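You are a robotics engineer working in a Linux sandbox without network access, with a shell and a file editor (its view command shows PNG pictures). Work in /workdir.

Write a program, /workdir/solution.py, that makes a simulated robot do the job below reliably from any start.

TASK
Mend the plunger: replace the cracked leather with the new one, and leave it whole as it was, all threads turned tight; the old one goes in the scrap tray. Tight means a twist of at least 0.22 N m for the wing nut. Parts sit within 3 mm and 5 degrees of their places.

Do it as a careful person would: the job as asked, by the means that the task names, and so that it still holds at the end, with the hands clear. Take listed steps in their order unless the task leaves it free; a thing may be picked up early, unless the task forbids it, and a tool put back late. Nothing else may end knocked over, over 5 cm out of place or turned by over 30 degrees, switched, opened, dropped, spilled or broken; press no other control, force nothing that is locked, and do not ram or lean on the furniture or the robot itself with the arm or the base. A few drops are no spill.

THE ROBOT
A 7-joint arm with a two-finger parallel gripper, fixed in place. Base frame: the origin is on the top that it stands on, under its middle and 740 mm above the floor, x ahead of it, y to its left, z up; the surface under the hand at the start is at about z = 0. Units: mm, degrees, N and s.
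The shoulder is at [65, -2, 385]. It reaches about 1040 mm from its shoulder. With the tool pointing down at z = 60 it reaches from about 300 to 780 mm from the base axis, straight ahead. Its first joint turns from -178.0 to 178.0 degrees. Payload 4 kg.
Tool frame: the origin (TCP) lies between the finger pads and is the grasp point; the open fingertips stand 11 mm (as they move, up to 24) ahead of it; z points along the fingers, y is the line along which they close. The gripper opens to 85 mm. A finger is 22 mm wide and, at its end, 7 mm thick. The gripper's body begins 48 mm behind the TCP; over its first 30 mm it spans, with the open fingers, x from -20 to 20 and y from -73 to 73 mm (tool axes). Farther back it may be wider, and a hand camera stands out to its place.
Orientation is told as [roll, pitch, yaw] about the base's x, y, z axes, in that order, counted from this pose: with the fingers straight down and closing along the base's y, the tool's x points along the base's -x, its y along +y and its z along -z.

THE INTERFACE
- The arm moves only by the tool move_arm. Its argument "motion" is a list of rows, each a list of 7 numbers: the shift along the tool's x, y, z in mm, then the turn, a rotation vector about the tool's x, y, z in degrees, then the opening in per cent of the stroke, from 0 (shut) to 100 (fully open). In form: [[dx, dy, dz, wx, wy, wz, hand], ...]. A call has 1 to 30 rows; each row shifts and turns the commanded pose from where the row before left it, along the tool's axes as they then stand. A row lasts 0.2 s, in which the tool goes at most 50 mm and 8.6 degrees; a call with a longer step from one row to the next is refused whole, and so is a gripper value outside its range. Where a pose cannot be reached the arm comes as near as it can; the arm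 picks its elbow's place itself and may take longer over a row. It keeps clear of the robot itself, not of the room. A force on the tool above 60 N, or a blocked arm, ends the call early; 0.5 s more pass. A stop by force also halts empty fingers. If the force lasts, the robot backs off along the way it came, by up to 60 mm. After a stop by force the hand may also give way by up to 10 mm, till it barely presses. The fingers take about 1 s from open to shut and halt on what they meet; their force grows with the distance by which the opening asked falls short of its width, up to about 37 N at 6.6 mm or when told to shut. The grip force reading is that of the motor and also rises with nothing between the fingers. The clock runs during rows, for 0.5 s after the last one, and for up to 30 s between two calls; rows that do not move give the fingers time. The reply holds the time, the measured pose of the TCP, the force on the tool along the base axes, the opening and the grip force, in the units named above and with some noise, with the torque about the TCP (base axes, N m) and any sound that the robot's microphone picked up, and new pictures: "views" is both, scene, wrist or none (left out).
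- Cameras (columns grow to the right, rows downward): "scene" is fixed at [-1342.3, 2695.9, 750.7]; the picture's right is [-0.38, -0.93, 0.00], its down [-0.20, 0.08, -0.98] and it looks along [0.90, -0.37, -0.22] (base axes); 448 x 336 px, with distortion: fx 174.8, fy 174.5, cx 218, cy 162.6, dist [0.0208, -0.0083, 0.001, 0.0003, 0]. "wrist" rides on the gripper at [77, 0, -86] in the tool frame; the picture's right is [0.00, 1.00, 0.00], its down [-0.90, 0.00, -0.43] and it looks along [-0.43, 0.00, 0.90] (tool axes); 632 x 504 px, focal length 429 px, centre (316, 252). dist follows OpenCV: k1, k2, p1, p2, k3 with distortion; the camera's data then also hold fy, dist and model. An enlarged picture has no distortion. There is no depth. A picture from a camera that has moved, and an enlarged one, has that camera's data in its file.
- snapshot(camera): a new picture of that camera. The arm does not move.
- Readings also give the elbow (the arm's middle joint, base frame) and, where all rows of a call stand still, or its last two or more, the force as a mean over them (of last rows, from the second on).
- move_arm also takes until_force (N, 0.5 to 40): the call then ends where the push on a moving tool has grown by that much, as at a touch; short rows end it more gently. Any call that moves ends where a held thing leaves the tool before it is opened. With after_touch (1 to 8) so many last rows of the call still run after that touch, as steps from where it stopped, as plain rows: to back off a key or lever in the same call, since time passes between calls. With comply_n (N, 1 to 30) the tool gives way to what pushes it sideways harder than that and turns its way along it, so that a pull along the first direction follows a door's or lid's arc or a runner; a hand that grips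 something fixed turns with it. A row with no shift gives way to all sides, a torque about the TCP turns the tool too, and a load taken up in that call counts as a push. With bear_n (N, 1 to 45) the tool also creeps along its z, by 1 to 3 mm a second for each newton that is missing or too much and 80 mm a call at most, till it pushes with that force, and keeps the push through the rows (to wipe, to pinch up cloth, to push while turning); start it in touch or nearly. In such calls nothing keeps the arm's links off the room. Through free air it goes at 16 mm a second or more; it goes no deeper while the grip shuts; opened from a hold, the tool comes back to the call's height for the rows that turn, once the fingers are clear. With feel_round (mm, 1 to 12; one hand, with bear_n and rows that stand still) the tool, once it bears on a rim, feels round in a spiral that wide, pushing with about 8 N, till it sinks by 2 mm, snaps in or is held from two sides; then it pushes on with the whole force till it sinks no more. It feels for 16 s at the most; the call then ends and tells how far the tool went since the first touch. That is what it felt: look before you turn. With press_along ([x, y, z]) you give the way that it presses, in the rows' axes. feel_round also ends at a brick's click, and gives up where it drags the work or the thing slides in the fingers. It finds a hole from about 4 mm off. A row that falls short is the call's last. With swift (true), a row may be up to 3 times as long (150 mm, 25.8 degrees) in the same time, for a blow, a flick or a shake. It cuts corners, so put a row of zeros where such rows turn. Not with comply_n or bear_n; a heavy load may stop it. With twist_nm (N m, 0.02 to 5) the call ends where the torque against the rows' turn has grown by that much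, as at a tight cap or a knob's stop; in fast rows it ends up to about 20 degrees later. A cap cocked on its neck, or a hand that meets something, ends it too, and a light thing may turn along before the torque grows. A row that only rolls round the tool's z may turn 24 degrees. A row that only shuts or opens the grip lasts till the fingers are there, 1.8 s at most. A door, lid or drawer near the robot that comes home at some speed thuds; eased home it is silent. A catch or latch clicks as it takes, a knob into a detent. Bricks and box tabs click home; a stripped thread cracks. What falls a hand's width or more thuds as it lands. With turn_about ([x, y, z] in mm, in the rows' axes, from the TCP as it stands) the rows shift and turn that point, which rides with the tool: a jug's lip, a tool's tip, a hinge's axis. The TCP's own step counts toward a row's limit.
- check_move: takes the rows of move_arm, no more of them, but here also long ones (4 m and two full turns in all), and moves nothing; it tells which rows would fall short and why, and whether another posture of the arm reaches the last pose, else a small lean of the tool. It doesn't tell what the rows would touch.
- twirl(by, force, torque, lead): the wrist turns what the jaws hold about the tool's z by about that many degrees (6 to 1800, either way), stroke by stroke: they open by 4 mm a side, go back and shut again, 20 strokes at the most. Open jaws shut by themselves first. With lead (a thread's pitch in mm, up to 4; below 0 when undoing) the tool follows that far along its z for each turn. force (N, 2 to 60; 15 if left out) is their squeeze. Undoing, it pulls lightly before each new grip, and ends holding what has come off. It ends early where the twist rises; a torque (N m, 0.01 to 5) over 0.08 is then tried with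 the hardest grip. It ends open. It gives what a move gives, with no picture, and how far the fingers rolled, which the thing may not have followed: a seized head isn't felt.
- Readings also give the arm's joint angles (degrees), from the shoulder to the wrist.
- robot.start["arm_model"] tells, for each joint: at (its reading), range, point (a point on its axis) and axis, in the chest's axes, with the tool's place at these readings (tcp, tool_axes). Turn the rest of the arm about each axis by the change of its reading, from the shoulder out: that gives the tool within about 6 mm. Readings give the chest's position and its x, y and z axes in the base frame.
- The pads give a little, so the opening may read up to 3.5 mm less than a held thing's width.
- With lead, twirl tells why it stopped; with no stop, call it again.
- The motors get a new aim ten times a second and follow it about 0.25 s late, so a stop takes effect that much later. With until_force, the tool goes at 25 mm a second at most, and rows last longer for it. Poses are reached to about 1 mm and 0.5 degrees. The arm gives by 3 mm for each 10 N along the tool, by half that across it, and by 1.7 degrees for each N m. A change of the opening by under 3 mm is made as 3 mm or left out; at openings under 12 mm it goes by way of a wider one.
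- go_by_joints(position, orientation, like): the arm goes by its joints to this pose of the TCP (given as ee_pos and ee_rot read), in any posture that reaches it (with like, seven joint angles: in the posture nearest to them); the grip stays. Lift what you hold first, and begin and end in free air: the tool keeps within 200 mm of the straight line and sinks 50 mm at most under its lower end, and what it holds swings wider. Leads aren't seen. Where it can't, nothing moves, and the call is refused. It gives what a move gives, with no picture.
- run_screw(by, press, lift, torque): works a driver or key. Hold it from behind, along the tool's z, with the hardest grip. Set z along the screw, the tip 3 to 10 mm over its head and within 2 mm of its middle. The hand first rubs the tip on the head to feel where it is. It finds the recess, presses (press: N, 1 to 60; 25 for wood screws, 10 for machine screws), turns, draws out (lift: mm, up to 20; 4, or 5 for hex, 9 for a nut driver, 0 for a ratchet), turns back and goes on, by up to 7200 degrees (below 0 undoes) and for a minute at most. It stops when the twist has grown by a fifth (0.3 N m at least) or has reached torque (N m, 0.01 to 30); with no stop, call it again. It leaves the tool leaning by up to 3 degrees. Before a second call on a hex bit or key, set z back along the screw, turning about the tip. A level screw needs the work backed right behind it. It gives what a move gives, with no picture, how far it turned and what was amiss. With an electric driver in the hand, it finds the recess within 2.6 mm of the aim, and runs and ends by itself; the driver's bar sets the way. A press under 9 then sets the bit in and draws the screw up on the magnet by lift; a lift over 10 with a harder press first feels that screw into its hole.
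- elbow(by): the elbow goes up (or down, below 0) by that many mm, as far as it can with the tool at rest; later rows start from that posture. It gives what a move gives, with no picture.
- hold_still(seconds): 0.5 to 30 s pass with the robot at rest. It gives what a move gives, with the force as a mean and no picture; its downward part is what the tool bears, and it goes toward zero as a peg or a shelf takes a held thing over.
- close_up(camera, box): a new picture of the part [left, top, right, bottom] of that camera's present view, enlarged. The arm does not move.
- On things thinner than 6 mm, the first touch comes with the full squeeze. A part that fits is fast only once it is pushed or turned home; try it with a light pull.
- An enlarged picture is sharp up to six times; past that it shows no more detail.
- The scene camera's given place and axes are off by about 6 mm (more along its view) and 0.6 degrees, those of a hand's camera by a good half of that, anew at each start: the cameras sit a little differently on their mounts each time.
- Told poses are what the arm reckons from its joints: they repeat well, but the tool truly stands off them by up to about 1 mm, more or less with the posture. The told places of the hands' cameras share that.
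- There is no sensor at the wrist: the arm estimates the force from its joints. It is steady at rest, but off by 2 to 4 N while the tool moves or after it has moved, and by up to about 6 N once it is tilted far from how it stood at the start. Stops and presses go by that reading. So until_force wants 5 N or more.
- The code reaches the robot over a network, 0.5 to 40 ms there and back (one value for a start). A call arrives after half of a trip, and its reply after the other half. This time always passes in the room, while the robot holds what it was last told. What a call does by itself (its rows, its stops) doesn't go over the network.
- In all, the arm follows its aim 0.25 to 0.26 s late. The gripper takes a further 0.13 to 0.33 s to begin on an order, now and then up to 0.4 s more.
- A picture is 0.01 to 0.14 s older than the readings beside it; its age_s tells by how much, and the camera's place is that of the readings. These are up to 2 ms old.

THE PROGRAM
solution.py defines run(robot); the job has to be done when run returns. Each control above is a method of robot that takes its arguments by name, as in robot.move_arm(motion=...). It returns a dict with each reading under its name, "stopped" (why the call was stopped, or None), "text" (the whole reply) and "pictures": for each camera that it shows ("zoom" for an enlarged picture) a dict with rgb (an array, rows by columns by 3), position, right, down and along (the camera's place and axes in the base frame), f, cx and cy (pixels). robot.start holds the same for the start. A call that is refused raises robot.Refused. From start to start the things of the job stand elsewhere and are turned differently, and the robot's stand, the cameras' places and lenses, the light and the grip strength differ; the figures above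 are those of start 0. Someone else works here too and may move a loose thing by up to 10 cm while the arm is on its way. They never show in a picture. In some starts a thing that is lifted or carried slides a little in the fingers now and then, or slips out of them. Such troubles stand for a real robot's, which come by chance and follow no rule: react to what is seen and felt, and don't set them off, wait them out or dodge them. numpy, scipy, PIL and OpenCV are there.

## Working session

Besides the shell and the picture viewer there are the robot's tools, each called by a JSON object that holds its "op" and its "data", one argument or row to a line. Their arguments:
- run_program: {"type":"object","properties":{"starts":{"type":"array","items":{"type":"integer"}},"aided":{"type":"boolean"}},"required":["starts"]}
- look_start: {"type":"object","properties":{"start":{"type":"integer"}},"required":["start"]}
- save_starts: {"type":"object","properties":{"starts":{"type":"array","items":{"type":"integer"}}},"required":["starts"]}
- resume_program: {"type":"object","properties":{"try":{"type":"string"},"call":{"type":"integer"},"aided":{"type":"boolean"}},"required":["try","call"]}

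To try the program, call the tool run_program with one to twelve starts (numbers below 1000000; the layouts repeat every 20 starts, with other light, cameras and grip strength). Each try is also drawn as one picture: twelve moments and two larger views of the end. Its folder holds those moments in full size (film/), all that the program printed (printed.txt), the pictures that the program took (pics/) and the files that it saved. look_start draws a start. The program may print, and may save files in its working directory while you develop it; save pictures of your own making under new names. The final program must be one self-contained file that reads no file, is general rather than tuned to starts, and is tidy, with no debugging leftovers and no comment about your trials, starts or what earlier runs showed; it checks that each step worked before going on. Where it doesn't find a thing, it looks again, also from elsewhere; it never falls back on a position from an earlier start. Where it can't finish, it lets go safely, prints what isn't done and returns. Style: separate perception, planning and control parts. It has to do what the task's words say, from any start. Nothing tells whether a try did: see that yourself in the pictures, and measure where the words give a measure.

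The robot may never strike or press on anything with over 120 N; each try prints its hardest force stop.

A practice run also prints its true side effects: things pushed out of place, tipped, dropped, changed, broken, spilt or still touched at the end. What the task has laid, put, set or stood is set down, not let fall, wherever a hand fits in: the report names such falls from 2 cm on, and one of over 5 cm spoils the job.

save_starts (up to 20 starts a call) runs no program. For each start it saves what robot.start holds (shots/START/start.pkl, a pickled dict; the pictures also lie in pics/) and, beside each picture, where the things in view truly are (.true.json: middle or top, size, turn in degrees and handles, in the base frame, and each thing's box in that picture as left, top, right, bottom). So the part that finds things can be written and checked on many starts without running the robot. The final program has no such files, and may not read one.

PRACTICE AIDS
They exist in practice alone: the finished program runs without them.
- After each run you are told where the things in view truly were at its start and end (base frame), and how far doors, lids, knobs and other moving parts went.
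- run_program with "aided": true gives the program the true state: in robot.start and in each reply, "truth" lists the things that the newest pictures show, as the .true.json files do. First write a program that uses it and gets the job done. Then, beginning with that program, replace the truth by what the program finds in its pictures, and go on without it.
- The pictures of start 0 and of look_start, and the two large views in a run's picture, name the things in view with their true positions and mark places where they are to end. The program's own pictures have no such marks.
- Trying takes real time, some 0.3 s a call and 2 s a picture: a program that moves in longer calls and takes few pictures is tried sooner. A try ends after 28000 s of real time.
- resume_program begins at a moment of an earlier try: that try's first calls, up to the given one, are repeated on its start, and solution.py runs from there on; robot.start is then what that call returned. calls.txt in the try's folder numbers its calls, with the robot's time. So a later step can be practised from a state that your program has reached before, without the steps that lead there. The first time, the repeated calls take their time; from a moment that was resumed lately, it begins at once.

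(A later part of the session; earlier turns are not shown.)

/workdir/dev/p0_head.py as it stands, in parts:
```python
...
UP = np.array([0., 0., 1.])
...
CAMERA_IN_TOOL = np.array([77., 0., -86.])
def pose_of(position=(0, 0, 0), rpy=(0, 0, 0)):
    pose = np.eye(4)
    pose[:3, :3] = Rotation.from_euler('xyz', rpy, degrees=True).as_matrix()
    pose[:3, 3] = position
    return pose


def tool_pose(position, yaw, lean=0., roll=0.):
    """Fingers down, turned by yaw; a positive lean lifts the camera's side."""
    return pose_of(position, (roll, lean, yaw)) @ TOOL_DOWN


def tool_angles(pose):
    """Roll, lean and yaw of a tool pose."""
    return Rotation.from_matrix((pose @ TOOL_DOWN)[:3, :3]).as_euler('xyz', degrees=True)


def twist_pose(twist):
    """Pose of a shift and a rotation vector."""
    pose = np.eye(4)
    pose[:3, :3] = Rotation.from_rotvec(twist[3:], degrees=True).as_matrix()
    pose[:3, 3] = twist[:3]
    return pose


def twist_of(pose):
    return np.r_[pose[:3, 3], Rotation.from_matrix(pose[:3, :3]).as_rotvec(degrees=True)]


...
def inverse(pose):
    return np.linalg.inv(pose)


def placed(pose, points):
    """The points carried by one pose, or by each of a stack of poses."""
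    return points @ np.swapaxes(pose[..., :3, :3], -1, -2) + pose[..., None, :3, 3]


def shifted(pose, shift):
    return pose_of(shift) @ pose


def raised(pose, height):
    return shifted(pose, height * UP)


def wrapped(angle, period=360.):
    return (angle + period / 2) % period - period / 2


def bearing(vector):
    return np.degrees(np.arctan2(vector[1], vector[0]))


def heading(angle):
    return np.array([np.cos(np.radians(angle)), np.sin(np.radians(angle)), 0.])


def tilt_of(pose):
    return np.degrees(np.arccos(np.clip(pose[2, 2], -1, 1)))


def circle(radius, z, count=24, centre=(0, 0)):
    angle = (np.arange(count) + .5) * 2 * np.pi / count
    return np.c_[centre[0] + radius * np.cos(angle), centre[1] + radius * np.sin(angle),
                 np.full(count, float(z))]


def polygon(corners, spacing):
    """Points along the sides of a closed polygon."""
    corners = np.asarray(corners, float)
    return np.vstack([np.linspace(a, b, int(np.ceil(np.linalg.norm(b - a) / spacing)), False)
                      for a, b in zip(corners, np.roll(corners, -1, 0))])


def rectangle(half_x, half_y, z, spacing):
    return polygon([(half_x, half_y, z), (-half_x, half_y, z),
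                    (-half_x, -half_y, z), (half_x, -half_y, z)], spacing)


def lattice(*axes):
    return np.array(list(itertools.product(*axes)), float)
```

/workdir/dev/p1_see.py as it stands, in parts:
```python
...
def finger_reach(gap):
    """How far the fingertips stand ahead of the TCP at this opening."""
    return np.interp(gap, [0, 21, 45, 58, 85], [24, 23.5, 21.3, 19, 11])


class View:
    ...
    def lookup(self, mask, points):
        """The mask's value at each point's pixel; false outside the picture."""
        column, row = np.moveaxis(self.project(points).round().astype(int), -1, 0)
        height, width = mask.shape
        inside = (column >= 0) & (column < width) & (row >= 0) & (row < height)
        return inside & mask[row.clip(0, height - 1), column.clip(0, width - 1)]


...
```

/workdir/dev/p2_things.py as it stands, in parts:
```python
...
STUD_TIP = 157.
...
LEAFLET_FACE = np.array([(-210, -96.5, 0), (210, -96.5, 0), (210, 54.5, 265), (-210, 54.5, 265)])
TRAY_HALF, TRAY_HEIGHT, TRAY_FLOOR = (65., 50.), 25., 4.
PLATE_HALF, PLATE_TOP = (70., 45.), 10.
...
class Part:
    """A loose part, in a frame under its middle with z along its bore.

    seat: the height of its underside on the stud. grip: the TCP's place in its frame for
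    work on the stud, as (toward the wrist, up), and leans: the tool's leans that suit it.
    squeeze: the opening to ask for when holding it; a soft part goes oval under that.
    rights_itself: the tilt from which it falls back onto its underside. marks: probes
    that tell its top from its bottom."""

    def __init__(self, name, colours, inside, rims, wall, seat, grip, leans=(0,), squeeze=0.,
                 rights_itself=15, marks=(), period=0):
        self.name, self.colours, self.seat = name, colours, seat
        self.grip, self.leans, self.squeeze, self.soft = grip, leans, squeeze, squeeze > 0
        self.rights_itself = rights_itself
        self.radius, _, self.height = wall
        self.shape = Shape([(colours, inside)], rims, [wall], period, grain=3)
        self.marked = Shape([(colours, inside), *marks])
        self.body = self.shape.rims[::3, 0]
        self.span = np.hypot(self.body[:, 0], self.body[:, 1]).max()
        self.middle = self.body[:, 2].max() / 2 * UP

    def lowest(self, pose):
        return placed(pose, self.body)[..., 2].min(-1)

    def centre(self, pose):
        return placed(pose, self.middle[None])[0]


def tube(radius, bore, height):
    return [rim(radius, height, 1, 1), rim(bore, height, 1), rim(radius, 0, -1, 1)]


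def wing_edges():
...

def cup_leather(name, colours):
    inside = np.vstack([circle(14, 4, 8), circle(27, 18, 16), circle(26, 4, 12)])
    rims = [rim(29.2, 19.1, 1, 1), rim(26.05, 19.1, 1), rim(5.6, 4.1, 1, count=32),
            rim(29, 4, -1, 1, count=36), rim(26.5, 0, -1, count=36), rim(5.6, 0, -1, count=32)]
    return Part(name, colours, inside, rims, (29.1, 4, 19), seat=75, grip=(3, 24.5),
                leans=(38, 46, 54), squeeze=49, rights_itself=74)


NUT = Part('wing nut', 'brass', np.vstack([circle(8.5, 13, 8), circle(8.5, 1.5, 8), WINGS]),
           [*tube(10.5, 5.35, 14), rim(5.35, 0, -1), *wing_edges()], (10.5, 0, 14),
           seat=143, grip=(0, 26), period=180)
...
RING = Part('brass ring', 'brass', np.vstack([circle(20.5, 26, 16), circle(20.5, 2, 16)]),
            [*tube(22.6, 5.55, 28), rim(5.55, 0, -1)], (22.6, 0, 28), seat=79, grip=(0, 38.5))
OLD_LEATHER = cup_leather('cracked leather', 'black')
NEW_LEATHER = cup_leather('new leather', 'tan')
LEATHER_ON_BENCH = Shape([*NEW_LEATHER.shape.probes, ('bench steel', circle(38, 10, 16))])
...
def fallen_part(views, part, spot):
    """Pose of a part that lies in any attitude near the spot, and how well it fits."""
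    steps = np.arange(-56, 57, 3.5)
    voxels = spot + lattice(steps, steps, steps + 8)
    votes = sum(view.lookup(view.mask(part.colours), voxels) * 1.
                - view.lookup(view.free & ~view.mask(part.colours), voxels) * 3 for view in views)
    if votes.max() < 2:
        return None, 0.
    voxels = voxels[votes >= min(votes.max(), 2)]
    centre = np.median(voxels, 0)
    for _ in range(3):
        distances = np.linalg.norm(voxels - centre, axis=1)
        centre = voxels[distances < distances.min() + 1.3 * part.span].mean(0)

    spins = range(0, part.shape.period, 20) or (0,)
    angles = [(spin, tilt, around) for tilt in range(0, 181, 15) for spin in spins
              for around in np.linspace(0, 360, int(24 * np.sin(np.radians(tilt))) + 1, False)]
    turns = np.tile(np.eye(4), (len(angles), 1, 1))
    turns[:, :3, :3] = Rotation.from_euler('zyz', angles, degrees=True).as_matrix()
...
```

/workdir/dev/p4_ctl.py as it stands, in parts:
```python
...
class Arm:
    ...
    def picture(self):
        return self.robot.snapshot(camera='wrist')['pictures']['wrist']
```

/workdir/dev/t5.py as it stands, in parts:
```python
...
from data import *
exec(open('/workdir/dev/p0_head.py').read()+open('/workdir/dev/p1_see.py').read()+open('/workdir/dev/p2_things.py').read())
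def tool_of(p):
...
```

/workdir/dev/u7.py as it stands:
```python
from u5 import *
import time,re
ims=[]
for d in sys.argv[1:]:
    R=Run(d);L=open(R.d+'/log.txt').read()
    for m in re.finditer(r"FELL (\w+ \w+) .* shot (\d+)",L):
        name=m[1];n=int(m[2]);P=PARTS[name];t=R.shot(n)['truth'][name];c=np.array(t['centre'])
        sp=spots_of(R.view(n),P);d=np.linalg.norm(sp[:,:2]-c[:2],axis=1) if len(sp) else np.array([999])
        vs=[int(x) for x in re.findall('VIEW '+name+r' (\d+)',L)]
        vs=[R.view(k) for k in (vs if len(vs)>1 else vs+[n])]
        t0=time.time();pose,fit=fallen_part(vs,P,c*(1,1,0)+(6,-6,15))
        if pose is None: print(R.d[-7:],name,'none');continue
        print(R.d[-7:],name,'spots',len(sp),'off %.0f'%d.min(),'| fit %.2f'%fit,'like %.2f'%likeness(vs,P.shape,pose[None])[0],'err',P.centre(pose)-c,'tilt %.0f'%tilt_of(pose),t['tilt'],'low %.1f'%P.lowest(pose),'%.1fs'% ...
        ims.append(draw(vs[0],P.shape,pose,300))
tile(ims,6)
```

```bash
cd /workdir/dev; cat > p3_plan.py <<'EOF'
# ======================================================================== planning

SWINGS = range(-150, 151, 15)
LEANS = np.arange(-46, 64, 2)
LEANING_TOOLS = np.array([tool_pose((0, 0, 0), 0, lean) for lean in LEANS])


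class Kinematics:
    """The arm in its plain posture: elbow up, wrist not flipped."""

    def __init__(self, start):
        chest = pose_of(start['chest position'])
        chest[:3, :3] = np.transpose(start['chest axes'])
        model = start['arm_model']
        points = placed(chest, np.array([*model['point'], model['tcp']]))
        self.shoulder = np.r_[points[0, :2], points[1, 2]]
        links = np.diff([self.shoulder, *points[[3, 5, 7]]], axis=0)
        self.upper_arm, self.forearm, self.hand = np.linalg.norm(links, axis=1)

    def posture(self, tools):
        """For a stack of tool poses: the joint angles, the elbows and the wrists."""
        fingers = tools[:, :3, 2]
        wrist = tools[:, :3, 3] - self.hand * fingers
        span = wrist - self.shoulder
        length, out = np.linalg.norm(span, axis=1), unit(span * (1, 1, 0))
        upper, lower = self.upper_arm, self.forearm
        bend = np.arccos(np.clip((length ** 2 - upper ** 2 - lower ** 2) / (2 * upper * lower), -1, 1))
        lift = np.arccos(span[:, 2] / length) - np.arctan2(lower * np.sin(bend),
                                                          upper + lower * np.cos(bend))
        elbow = self.shoulder + upper * (np.sin(lift)[:, None] * out + np.cos(lift)[:, None] * UP)
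        forearm = unit(wrist - elbow)
        hinge = unit(np.cross(forearm, fingers))
        joints = np.c_[bearing(out.T), np.degrees(np.c_[lift, 0 * lift, bend]),
                       angle_about(-forearm, np.cross(UP, out), hinge),
                       angle_about(hinge, forearm, fingers),
                       angle_about(-fingers, hinge, -tools[:, :3, 1])]
        return joints, elbow, wrist

    def strain(self, tools):
        """What each pose costs: near a joint's limit, the robot's body or a flip of the wrist."""
        joints, _, wrist = self.posture(tools)
        _, _, _, bend, roll, pitch, spin = abs(joints.T)
        inward = excess(240, np.hypot(*(wrist - self.shoulder).T[:2]))
        strain = (excess(25, bend) + 3 * excess(bend, 132) + excess(roll, 95) + excess(spin, 145)
                  + 2 * excess(28, pitch) + 3 * excess(pitch, 105) + inward)
        return np.where(bend > 3, strain, np.inf)


def swing_of(pose):
    """The tool's yaw, counted from the one that puts the camera on the far side."""
    return wrapped(tool_angles(pose)[2] - bearing(pose[:3, 3]) - 180)


def yaw_at(position, swing):
    return bearing(position) + 180 + swing


def glide(start, goal):
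    """Poses from start to goal that go round the robot's base and never wind up the wrist."""
    def polar(pose):
        x, y, z = pose[:3, 3]
        return np.r_[np.hypot(x, y), bearing((x, y)), z, tool_angles(pose)[:2], swing_of(pose)]

    first, last = polar(start), polar(goal)
    count = int(max(np.linalg.norm(goal[:3, 3] - start[:3, 3]) / 30,
                    np.linalg.norm((last - first)[3:] + (0, 0, last[1] - first[1])) / 7)) + 1
    return [tool_pose(radius * heading(around) + z * UP, around + 180 + swing, lean, roll)
            for radius, around, z, roll, lean, swing in np.linspace(first, last, count + 1)[1:]]


def hand_spheres(gap):
    """Centres and radii of balls that cover the hand, in the tool's frame."""
    tip, side = finger_reach(gap), gap / 2
    groups = [(lattice((-7, 7), (-side - 4, side + 4), (tip - 3, tip - 14, tip - 24)), 4),
              (lattice((0,), (-side - 12, side + 12), (tip - 38,)), 13),
              (lattice((0,), (-side - 14, side + 14), (-42,)), 18),
              (lattice((0,), (-50, 0, 50), (-68,)), 23),
              (circle(42, -90, 8), 10),
              (lattice((0,), (0,), range(-115, -290, -40)), 50),
              (lattice((45, 85), (-15, 15), (-105,)), 27)]
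    return (np.vstack([centres for centres, _ in groups]),
            np.concatenate([np.full(len(centres), radius) for centres, radius in groups]))


def finger_bottom(tools, gap):
    """The height of the fingertips' lowest corner."""
    corners = lattice((-11, 11), (-gap / 2, gap / 2), (finger_reach(gap),))
    return placed(tools, corners)[..., 2].min(-1)


def viewing_pose(target, distance, yaw, lean, dip):
    """The tool pose whose camera has the target dip degrees under the line of the fingers."""
    ray = np.array([-np.sin(np.radians(dip)), 0, np.cos(np.radians(dip))])
    tool = tool_pose((0, 0, 0), yaw, lean)
    return shifted(tool, target - placed(tool, (CAMERA_IN_TOOL + distance * ray)[None])[0])


def upright_pose(hold, position, yaw):
    """The tool pose that has the held part upright at the position."""
    tool = tool_pose((0, 0, 0), yaw)
    turn = unit(np.cross((tool @ hold)[:3, 2], UP)) * tilt_of(tool @ hold)
    tool = twist_pose(np.r_[0, 0, 0, turn]) @ tool
    return shifted(tool, position - (tool @ hold)[:3, 3])


def resting_pose(part, hold, position, yaw, lean):
    """The tool pose that has the held part, or else the fingertips, down on the position."""
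    tool = tool_pose((0, 0, 0), yaw, lean)
    bottom = min(part.lowest(tool @ hold), finger_bottom(tool, part.width(hold)))
    return shifted(tool, position - np.r_[part.centre(tool @ hold)[:2], bottom])


def lean_cost(lean):
    return .7 * excess(lean, 45) + .7 * excess(-30, lean) + .05 * abs(lean)


def best_rest(part, hold):
    """The lean at which to let go of the held part so that it ends upright, or failing
    that on its side; and what that rest costs."""
    poses = LEANING_TOOLS @ hold
    tilts = tilt_of(poses)
    if part.reversible:
        tilts = np.minimum(tilts, 180 - tilts)
    falls = excess(part.lowest(poses), finger_bottom(LEANING_TOOLS, part.width(hold)))
    costs = np.where(tilts <= part.rights_itself, 4 * np.sqrt(tilts), 150 + 1.5 * abs(tilts - 90))
    costs += lean_cost(LEANS) + 2 * falls
    return LEANS[costs.argmin()], costs.min()


def working_grasps(part, pose, lift):
    """The grasps of an upright part that suit the work on the stud."""
    if part is NUT:
        yaws = [bearing(pose[:3, 0]) + half for half in (0, 180)]
    else:
        yaws = [yaw_at(pose[:3, 3], swing) for swing in SWINGS]
    back, up = part.grip
    options = []
    for yaw, lean in itertools.product(yaws, part.leans):
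        grasp = tool_pose(pose[:3, 3] + back * heading(yaw) + up * UP, yaw, lean)
        options.append(([raised(grasp, lift), raised(grasp, lift / 2), grasp],
                        abs(swing_of(grasp)) / 8 + lean - part.leans[0]))
    return options


def pinches(part, pose):
    """The level lines along which the fingers can close on a part: a point and the tool's yaw."""
    along, across, axis = pose[:3, :3].T
    if part is NUT:
        lines = [(along, 19), (across, 7), (axis, 7)]
    elif abs(axis[2]) > .98:
        lines = [(heading(angle), part.waist) for angle in range(0, 180, 15)]
    else:
        lines = [(unit(np.cross(axis, UP)), part.waist)] + [(axis, part.waist)] * (not part.soft)
    return [(pose[:3, 3] + z * axis, bearing(line) + side)
            for line, z in lines if abs(line[2]) < .45 for side in (90, -90)]


def rescue_grasps(part, pose, floor):
    """Grasps of a part in any attitude, rated by how well it can then be set down."""
    options = []
    for (point, yaw), lean, sink in itertools.product(pinches(part, pose), LEANS[::6], (14, 8)):
        grasp = tool_pose((0, 0, 0), yaw, lean)
        width = part.width(inverse(grasp) @ pose)
        tip = placed(grasp, np.array([(-11 * np.clip(lean / 45, -1, 1), 0, finger_reach(width))]))[0]
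        bottom = max(point[2] - sink, floor + .8)
        grasp = shifted(grasp, np.r_[(point - tip)[:2], bottom - finger_bottom(grasp, width)])
        cost = best_rest(part, inverse(grasp) @ pose)[1] + lean_cost(lean) + 14 - sink
        for way in (60 * UP, 30 * UP - 40 * grasp[:3, 2]):
            options.append(([shifted(grasp, way), shifted(grasp, way / 2), grasp],
                            cost + abs(swing_of(grasp)) / 8 + np.hypot(*way[:2]) / 10))
    return options


class Planner:
    """Knows what stands on the bench, and picks poses and routes that keep clear of it.

    An option is a list of tool poses that follow one another, together with its cost."""

    CELLS = lattice(np.arange(-300, 1110, 10), np.arange(-800, 1010, 10), (0,))

    def __init__(self, kinematics):
        self.kinematics = kinematics
        self.obstacles, self.hulls, self.shunned = {}, {}, []
        self.occupied = None

    def note(self, name, points, hull=None):
        """Record an obstacle's points, and the corners of what it covers in a picture."""
        self.obstacles[name] = cKDTree(points)
        if hull is not None:
            self.hulls[name] = hull

    def forget(self, name):
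        self.obstacles.pop(name, None)
        self.hulls.pop(name, None)

    def note_leaflet(self, pose):
        wedge = lattice(np.linspace(-215, 215, 36), np.linspace(-100, 100, 21), range(0, 275, 10))
        _, y, z = wedge.T
        wedge = wedge[z <= np.minimum(1.76 * (y + 102), 6 * (104 - y))]
        self.note('leaflet', placed(pose, wedge), placed(pose, LEAFLET_FACE))

    def note_plunger(self, pose):
        plate = lattice(*(np.linspace(-half, half, 25) for half in PLATE_HALF), (PLATE_TOP,))
        self.note('stand', placed(pose, np.vstack(
            [plate] + [rectangle(32, 26, z, 8) for z in (20, 30, 40, 50)])))
        stack = placed(pose, np.vstack(
            [circle(26, z, 12) for z in range(65, 170, 10)] + [circle(5, STUD_TIP, 4)]))
        self.note('stack', stack, stack)

    def note_tray(self, pose):
        self.note('tray', placed(pose, np.vstack(
            [rectangle(*TRAY_HALF, z, 6) for z in (8, 16, TRAY_HEIGHT)])))

    def map_bench(self, views):
        """Whatever was not seen as bare bench, and is nothing known, counts as a low obstacle."""
        bare = np.zeros(len(self.CELLS), bool)
        for view in views:
            mask = cv2.erode(view.mask('bench').astype(np.uint8), np.ones((5, 5))) > 0
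            bare |= view.lookup(mask, self.CELLS)
        self.occupied = cKDTree(self.CELLS[~bare])
        known = cKDTree(np.vstack([tree.data for tree in self.obstacles.values()]) * (1, 1, 0))
        unknown = ~bare & (known.query(self.CELLS, distance_upper_bound=50)[0] > 48)
        self.note('clutter', self.CELLS[unknown] + 20 * UP)

    def clearance(self, points, ignore=()):
        """Each point's distance from the nearest obstacle, up to 100."""
        distances = [tree.query(points, distance_upper_bound=100)[0]
                     for name, tree in self.obstacles.items() if name not in ignore]
        return np.min(distances, 0).clip(0, 100)

    def room(self, tools, gap, load=None, ignore=()):
        """For each tool pose, how far the forearm, the hand and its load are from the obstacles."""
        centres, radii = hand_spheres(gap)
        if load is not None:
            centres, radii = np.vstack([centres, load]), np.r_[radii, np.zeros(len(load))]
        _, elbow, wrist = self.kinematics.posture(tools)
        forearm = wrist[:, None] + np.arange(0, .8, .2)[:, None] * (elbow - wrist)[:, None]
        return np.minimum((self.clearance(placed(tools, centres), ignore) - radii).min(1),
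                          self.clearance(forearm, ignore).min(1) - 55)

    def ranked(self, options, gap, load=None, ignore=()):
        """The pose lists of the options that are clear and in reach, the best first."""
        paths = np.array([poses for poses, _ in options])
        tools = paths.reshape(-1, 4, 4)
        room = self.room(tools, gap, load, ignore).reshape(len(paths), -1).min(1)
        costs = np.array([cost for _, cost in options]) + 2 * excess(20, room) + 6 * excess(6, room)
        costs += self.kinematics.strain(tools).reshape(len(paths), -1).max(1)
        for failed in self.shunned:
            away = inverse(failed) @ paths[:, -1]
            turned = np.trace(away[:, :3, :3], axis1=1, axis2=2) < 1 + 2 * np.cos(np.radians(20))
            costs += 30 * (~turned & (np.linalg.norm(away[:, :3, 3], axis=1) < 15))
        return [list(paths[k]) for k in np.argsort(costs) if room[k] > 1 and np.isfinite(costs[k])]

    def routes(self, start, goal, gap, load=None):
        """Clear routes from start to goal, the best first."""
        top = max(start[2, 3], goal[2, 3])
        plans = [[start, goal]]
        for z in [top] + [z for z in (120, 170, 220, 270, 330, 400) if z > top + 15]:
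            first, last = (raised(pose, z - pose[2, 3]) for pose in (start, goal))
            upright = [tool_pose(pose[:3, 3], tool_angles(pose)[2]) for pose in (first, last)]
            plans += [[start, first, last, goal], [start, first, *upright, last, goal]]
        least = min(8, self.room(np.array([start, goal]), gap, load).min() - 1.5)
        rated = []
        for plan in plans:
            route = [pose for a, b in zip(plan, plan[1:]) if abs(a - b).max() > .02
                     for pose in glide(a, b)] or [goal]
            room = self.room(np.array(route), gap, load)
            strain = self.kinematics.strain(np.array(route)).clip(0, 200)
            if room.min() >= least:
                rated.append((np.sum(1 + excess(25, room) ** 2 / 30 + strain / 8), route))
        return [route for _, route in sorted(rated, key=lambda rating: rating[0])]

    def viewpoints(self, start, target, distance, dip, leans, earlier=()):
        """Options to see the target along a clear line, unlike that of the earlier views."""
        options = []
        for swing, lean in itertools.product(SWINGS[::2], leans):
            tool = viewing_pose(target, distance, yaw_at(target, swing), lean, dip)
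            ray = unit(placed(tool, CAMERA_IN_TOOL[None])[0] - target)
            hidden = excess(18, self.clearance(target + np.arange(60, 220, 15)[:, None] * ray).min())
            alike = [excess(ray @ unit(view.eye - target), .85) for view in earlier]
            turn = np.linalg.norm(twist_of(inverse(start) @ tool)[3:])
            options.append(([tool], turn / 10 + abs(swing) / 15 + 6 * hidden + 500 * sum(alike)))
        return options

    def parking_spots(self, near):
        """A few bare spots with room for the hand, well inside the bench, the handiest first."""
        reach = np.hypot(self.CELLS[:, 0], self.CELLS[:, 1])
        spots = self.CELLS[(reach > 400) & (reach < 720)]
        room = self.occupied.query(spots)[0]
        for name, tree in self.obstacles.items():
            distance = cKDTree(tree.data * (1, 1, 0)).query(spots)[0]
            room = np.minimum(room, distance - (40 if name == 'leaflet' else 0))
        costs = (np.linalg.norm(spots[:, :2] - near[:2], axis=1) + 4 * excess(85, room)
                 + excess(180, self.obstacles['clutter'].query(spots)[0]) / 2
                 + excess(500, np.hypot(spots[:, 0], spots[:, 1])) / 2)
        chosen = []
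        for k in np.argsort(costs):
            if room[k] > 50 and all(np.linalg.norm(spots[k] - spot) > 45 for spot, _ in chosen):
                chosen.append((spots[k], costs[k] / 5))
                if len(chosen) == 12:
                    break
        return chosen


EOF
python3 - <<'EOF'
import re
p='/workdir/dev/p0_head.py';s=open(p).read()
s=s.replace('''def tilt_of(pose):
    return np.degrees(np.arccos(np.clip(pose[2, 2], -1, 1)))
''','''def tilt_of(pose):
    return np.degrees(np.arccos(np.clip(pose[..., 2, 2], -1, 1)))


def unit(vectors):
    return vectors / (np.linalg.norm(vectors, axis=-1, keepdims=True) + 1e-12)


def angle_about(axes, first, second):
    """Row by row, the angle from the first vector to the second about the axis."""
    return np.degrees(np.arctan2((axes * np.cross(first, second)).sum(1), (first * second).sum(1)))


def excess(value, limit):
    return np.maximum(value - limit, 0)
''')
open(p,'w').write(s)
p='/workdir/dev/p2_things.py';s=open(p).read()
s=s.replace('''    rights_itself: the tilt from which it falls back onto its underside. marks: probes
    that tell its top from its bottom."""
''','''    rights_itself: the tilt from which it falls back onto its underside. reversible: either
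    end may be up. marks: probes that tell its top from its bottom."""
''')
s=s.replace('''                 rights_itself=15, marks=(), period=0):''','''                 rights_itself=25, reversible=False, marks=(), period=0):''')
s=s.replace('''        self.rights_itself = rights_itself
        self.radius, _, self.height = wall
''','''        self.rights_itself, self.reversible = rights_itself, reversible
        self.radius, self.waist = wall[0], (wall[1] + wall[2]) / 2
''')
s=s.replace('''        self.body = self.shape.rims[::3, 0]
''','''        self.body = np.vstack([self.shape.rims[::3, 0], circle(self.radius, self.waist, 16)])
''')
s=s.replace('''        return placed(pose, self.middle[None])[0]

''','''        return placed(pose, self.middle[None])[0]

    def width(self, hold):
        """Its extent along the line on which the fingers close."""
        return np.ptp(placed(hold, self.body)[:, 1])

''',1)
s=s.replace('def cup_leather(name, colours):','def cup_leather(name, colours, reversible):')
s=s.replace('squeeze=49, rights_itself=74)','squeeze=49, rights_itself=74, reversible=reversible)')
s=s.replace("""(22.6, 0, 28), seat=79, grip=(0, 38.5))""","""(22.6, 0, 28),
            seat=79, grip=(0, 38.5), reversible=True)""")
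s=s.replace("cup_leather('cracked leather', 'black')","cup_leather('cracked leather', 'black', reversible=True)")
s=s.replace("cup_leather('new leather', 'tan')","cup_leather('new leather', 'tan', reversible=False)")
s=s.replace('''    centre = np.median(voxels, 0)
    for _ in range(3):''','''    centre = spot
    for _ in range(4):''')
open(p,'w').write(s)
EOF
grep -n "\.height" p*.py; cd /workdir/dev; cp p5_job.py /tmp/p5_old.py; python3 u7.py 020_start12 020_start14 020_start15 020_start17 2>&1 | cut -c1-170
```

```text
start12 wing nut spots 2 off 2 | fit 0.64 like 0.95 err [-0.9   0.88 -0.64] tilt 91 90 low -0.1 1.5s
start12 valve cage spots 1 off 1 | fit 0.75 like 0.93 err [-0.13  0.36  0.08] tilt 1 0 low -0.1 0.9s
start12 brass ring spots 2 off 2 | fit 0.83 like 0.90 err [-0.65  0.96  0.17] tilt 0 0 low 0.1 0.8s
start12 cracked leather spots 2 off 3 | fit 0.70 like 0.99 err [-0.66  0.72 -0.55] tilt 1 0 low -0.5 1.0s
start12 new leather spots 1 off 2 | fit 0.75 like 0.99 err [-0.16  0.55 -0.41] tilt 1 0 low -0.2 0.9s
start14 wing nut spots 2 off 1 | fit 0.73 like 0.99 err [-0.43  1.05  1.23] tilt 179 180 low 1.4 1.4s
start14 valve cage spots 1 off 2 | fit 0.74 like 0.94 err [-1.75  1.21 -0.79] tilt 2 0 low -1.5 0.9s
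start14 brass ring spots 2 off 1 | fit 0.75 like 0.97 err [-0.62  0.63 -0.53] tilt 90 90 low -0.1 0.8s
start15 wing nut spots 2 off 3 | fit 0.81 like 1.00 err [ 0.69 -0.78  0.72] tilt 92 90 low 1.4 1.1s
start15 valve cage spots 1 off 5 | fit 0.85 like 0.94 err [-0.64 -0.71 -0.1 ] tilt 0 0 low -0.3 0.9s
start15 brass ring spots 2 off 2 | fit 0.78 like 0.95 err [-0.54 -1.49 -0.64] tilt 1 0 low -0.9 0.8s
start15 cracked leather spots 2 off 6 | fit 0.64 like 0.98 err [-0.61 -1.25 -0.31] tilt 36 35 low -0.4 1.0s
start15 new leather spots 1 off 1 | fit 0.90 like 0.94 err [-0.02 -0.75 -0.37] tilt 0 0 low -0.1 1.0s
start17 wing nut spots 2 off 0 | fit 0.79 like 0.89 err [ 0.81  0.8  -2.89] tilt 4 0 low -3.4 1.2s
start17 valve cage spots 1 off 0 | fit 0.76 like 0.90 err [0.26 0.02 0.01] tilt 0 0 low -0.0 0.9s
start17 brass ring spots 2 off 1 | fit 0.81 like 0.93 err [ 0.91 -0.66 -0.2 ] tilt 0 180 low -0.3 0.8s
start17 cracked leather spots 1 off 2 | fit 0.80 like 1.00 err [ 0.55  0.42 -0.33] tilt 1 0 low -0.2 1.0s
start17 new leather spots 1 off 1 | fit 0.82 like 0.99 err [ 0.58 -0.5  -0.91] tilt 0 0 low -0.7 1.0s
```

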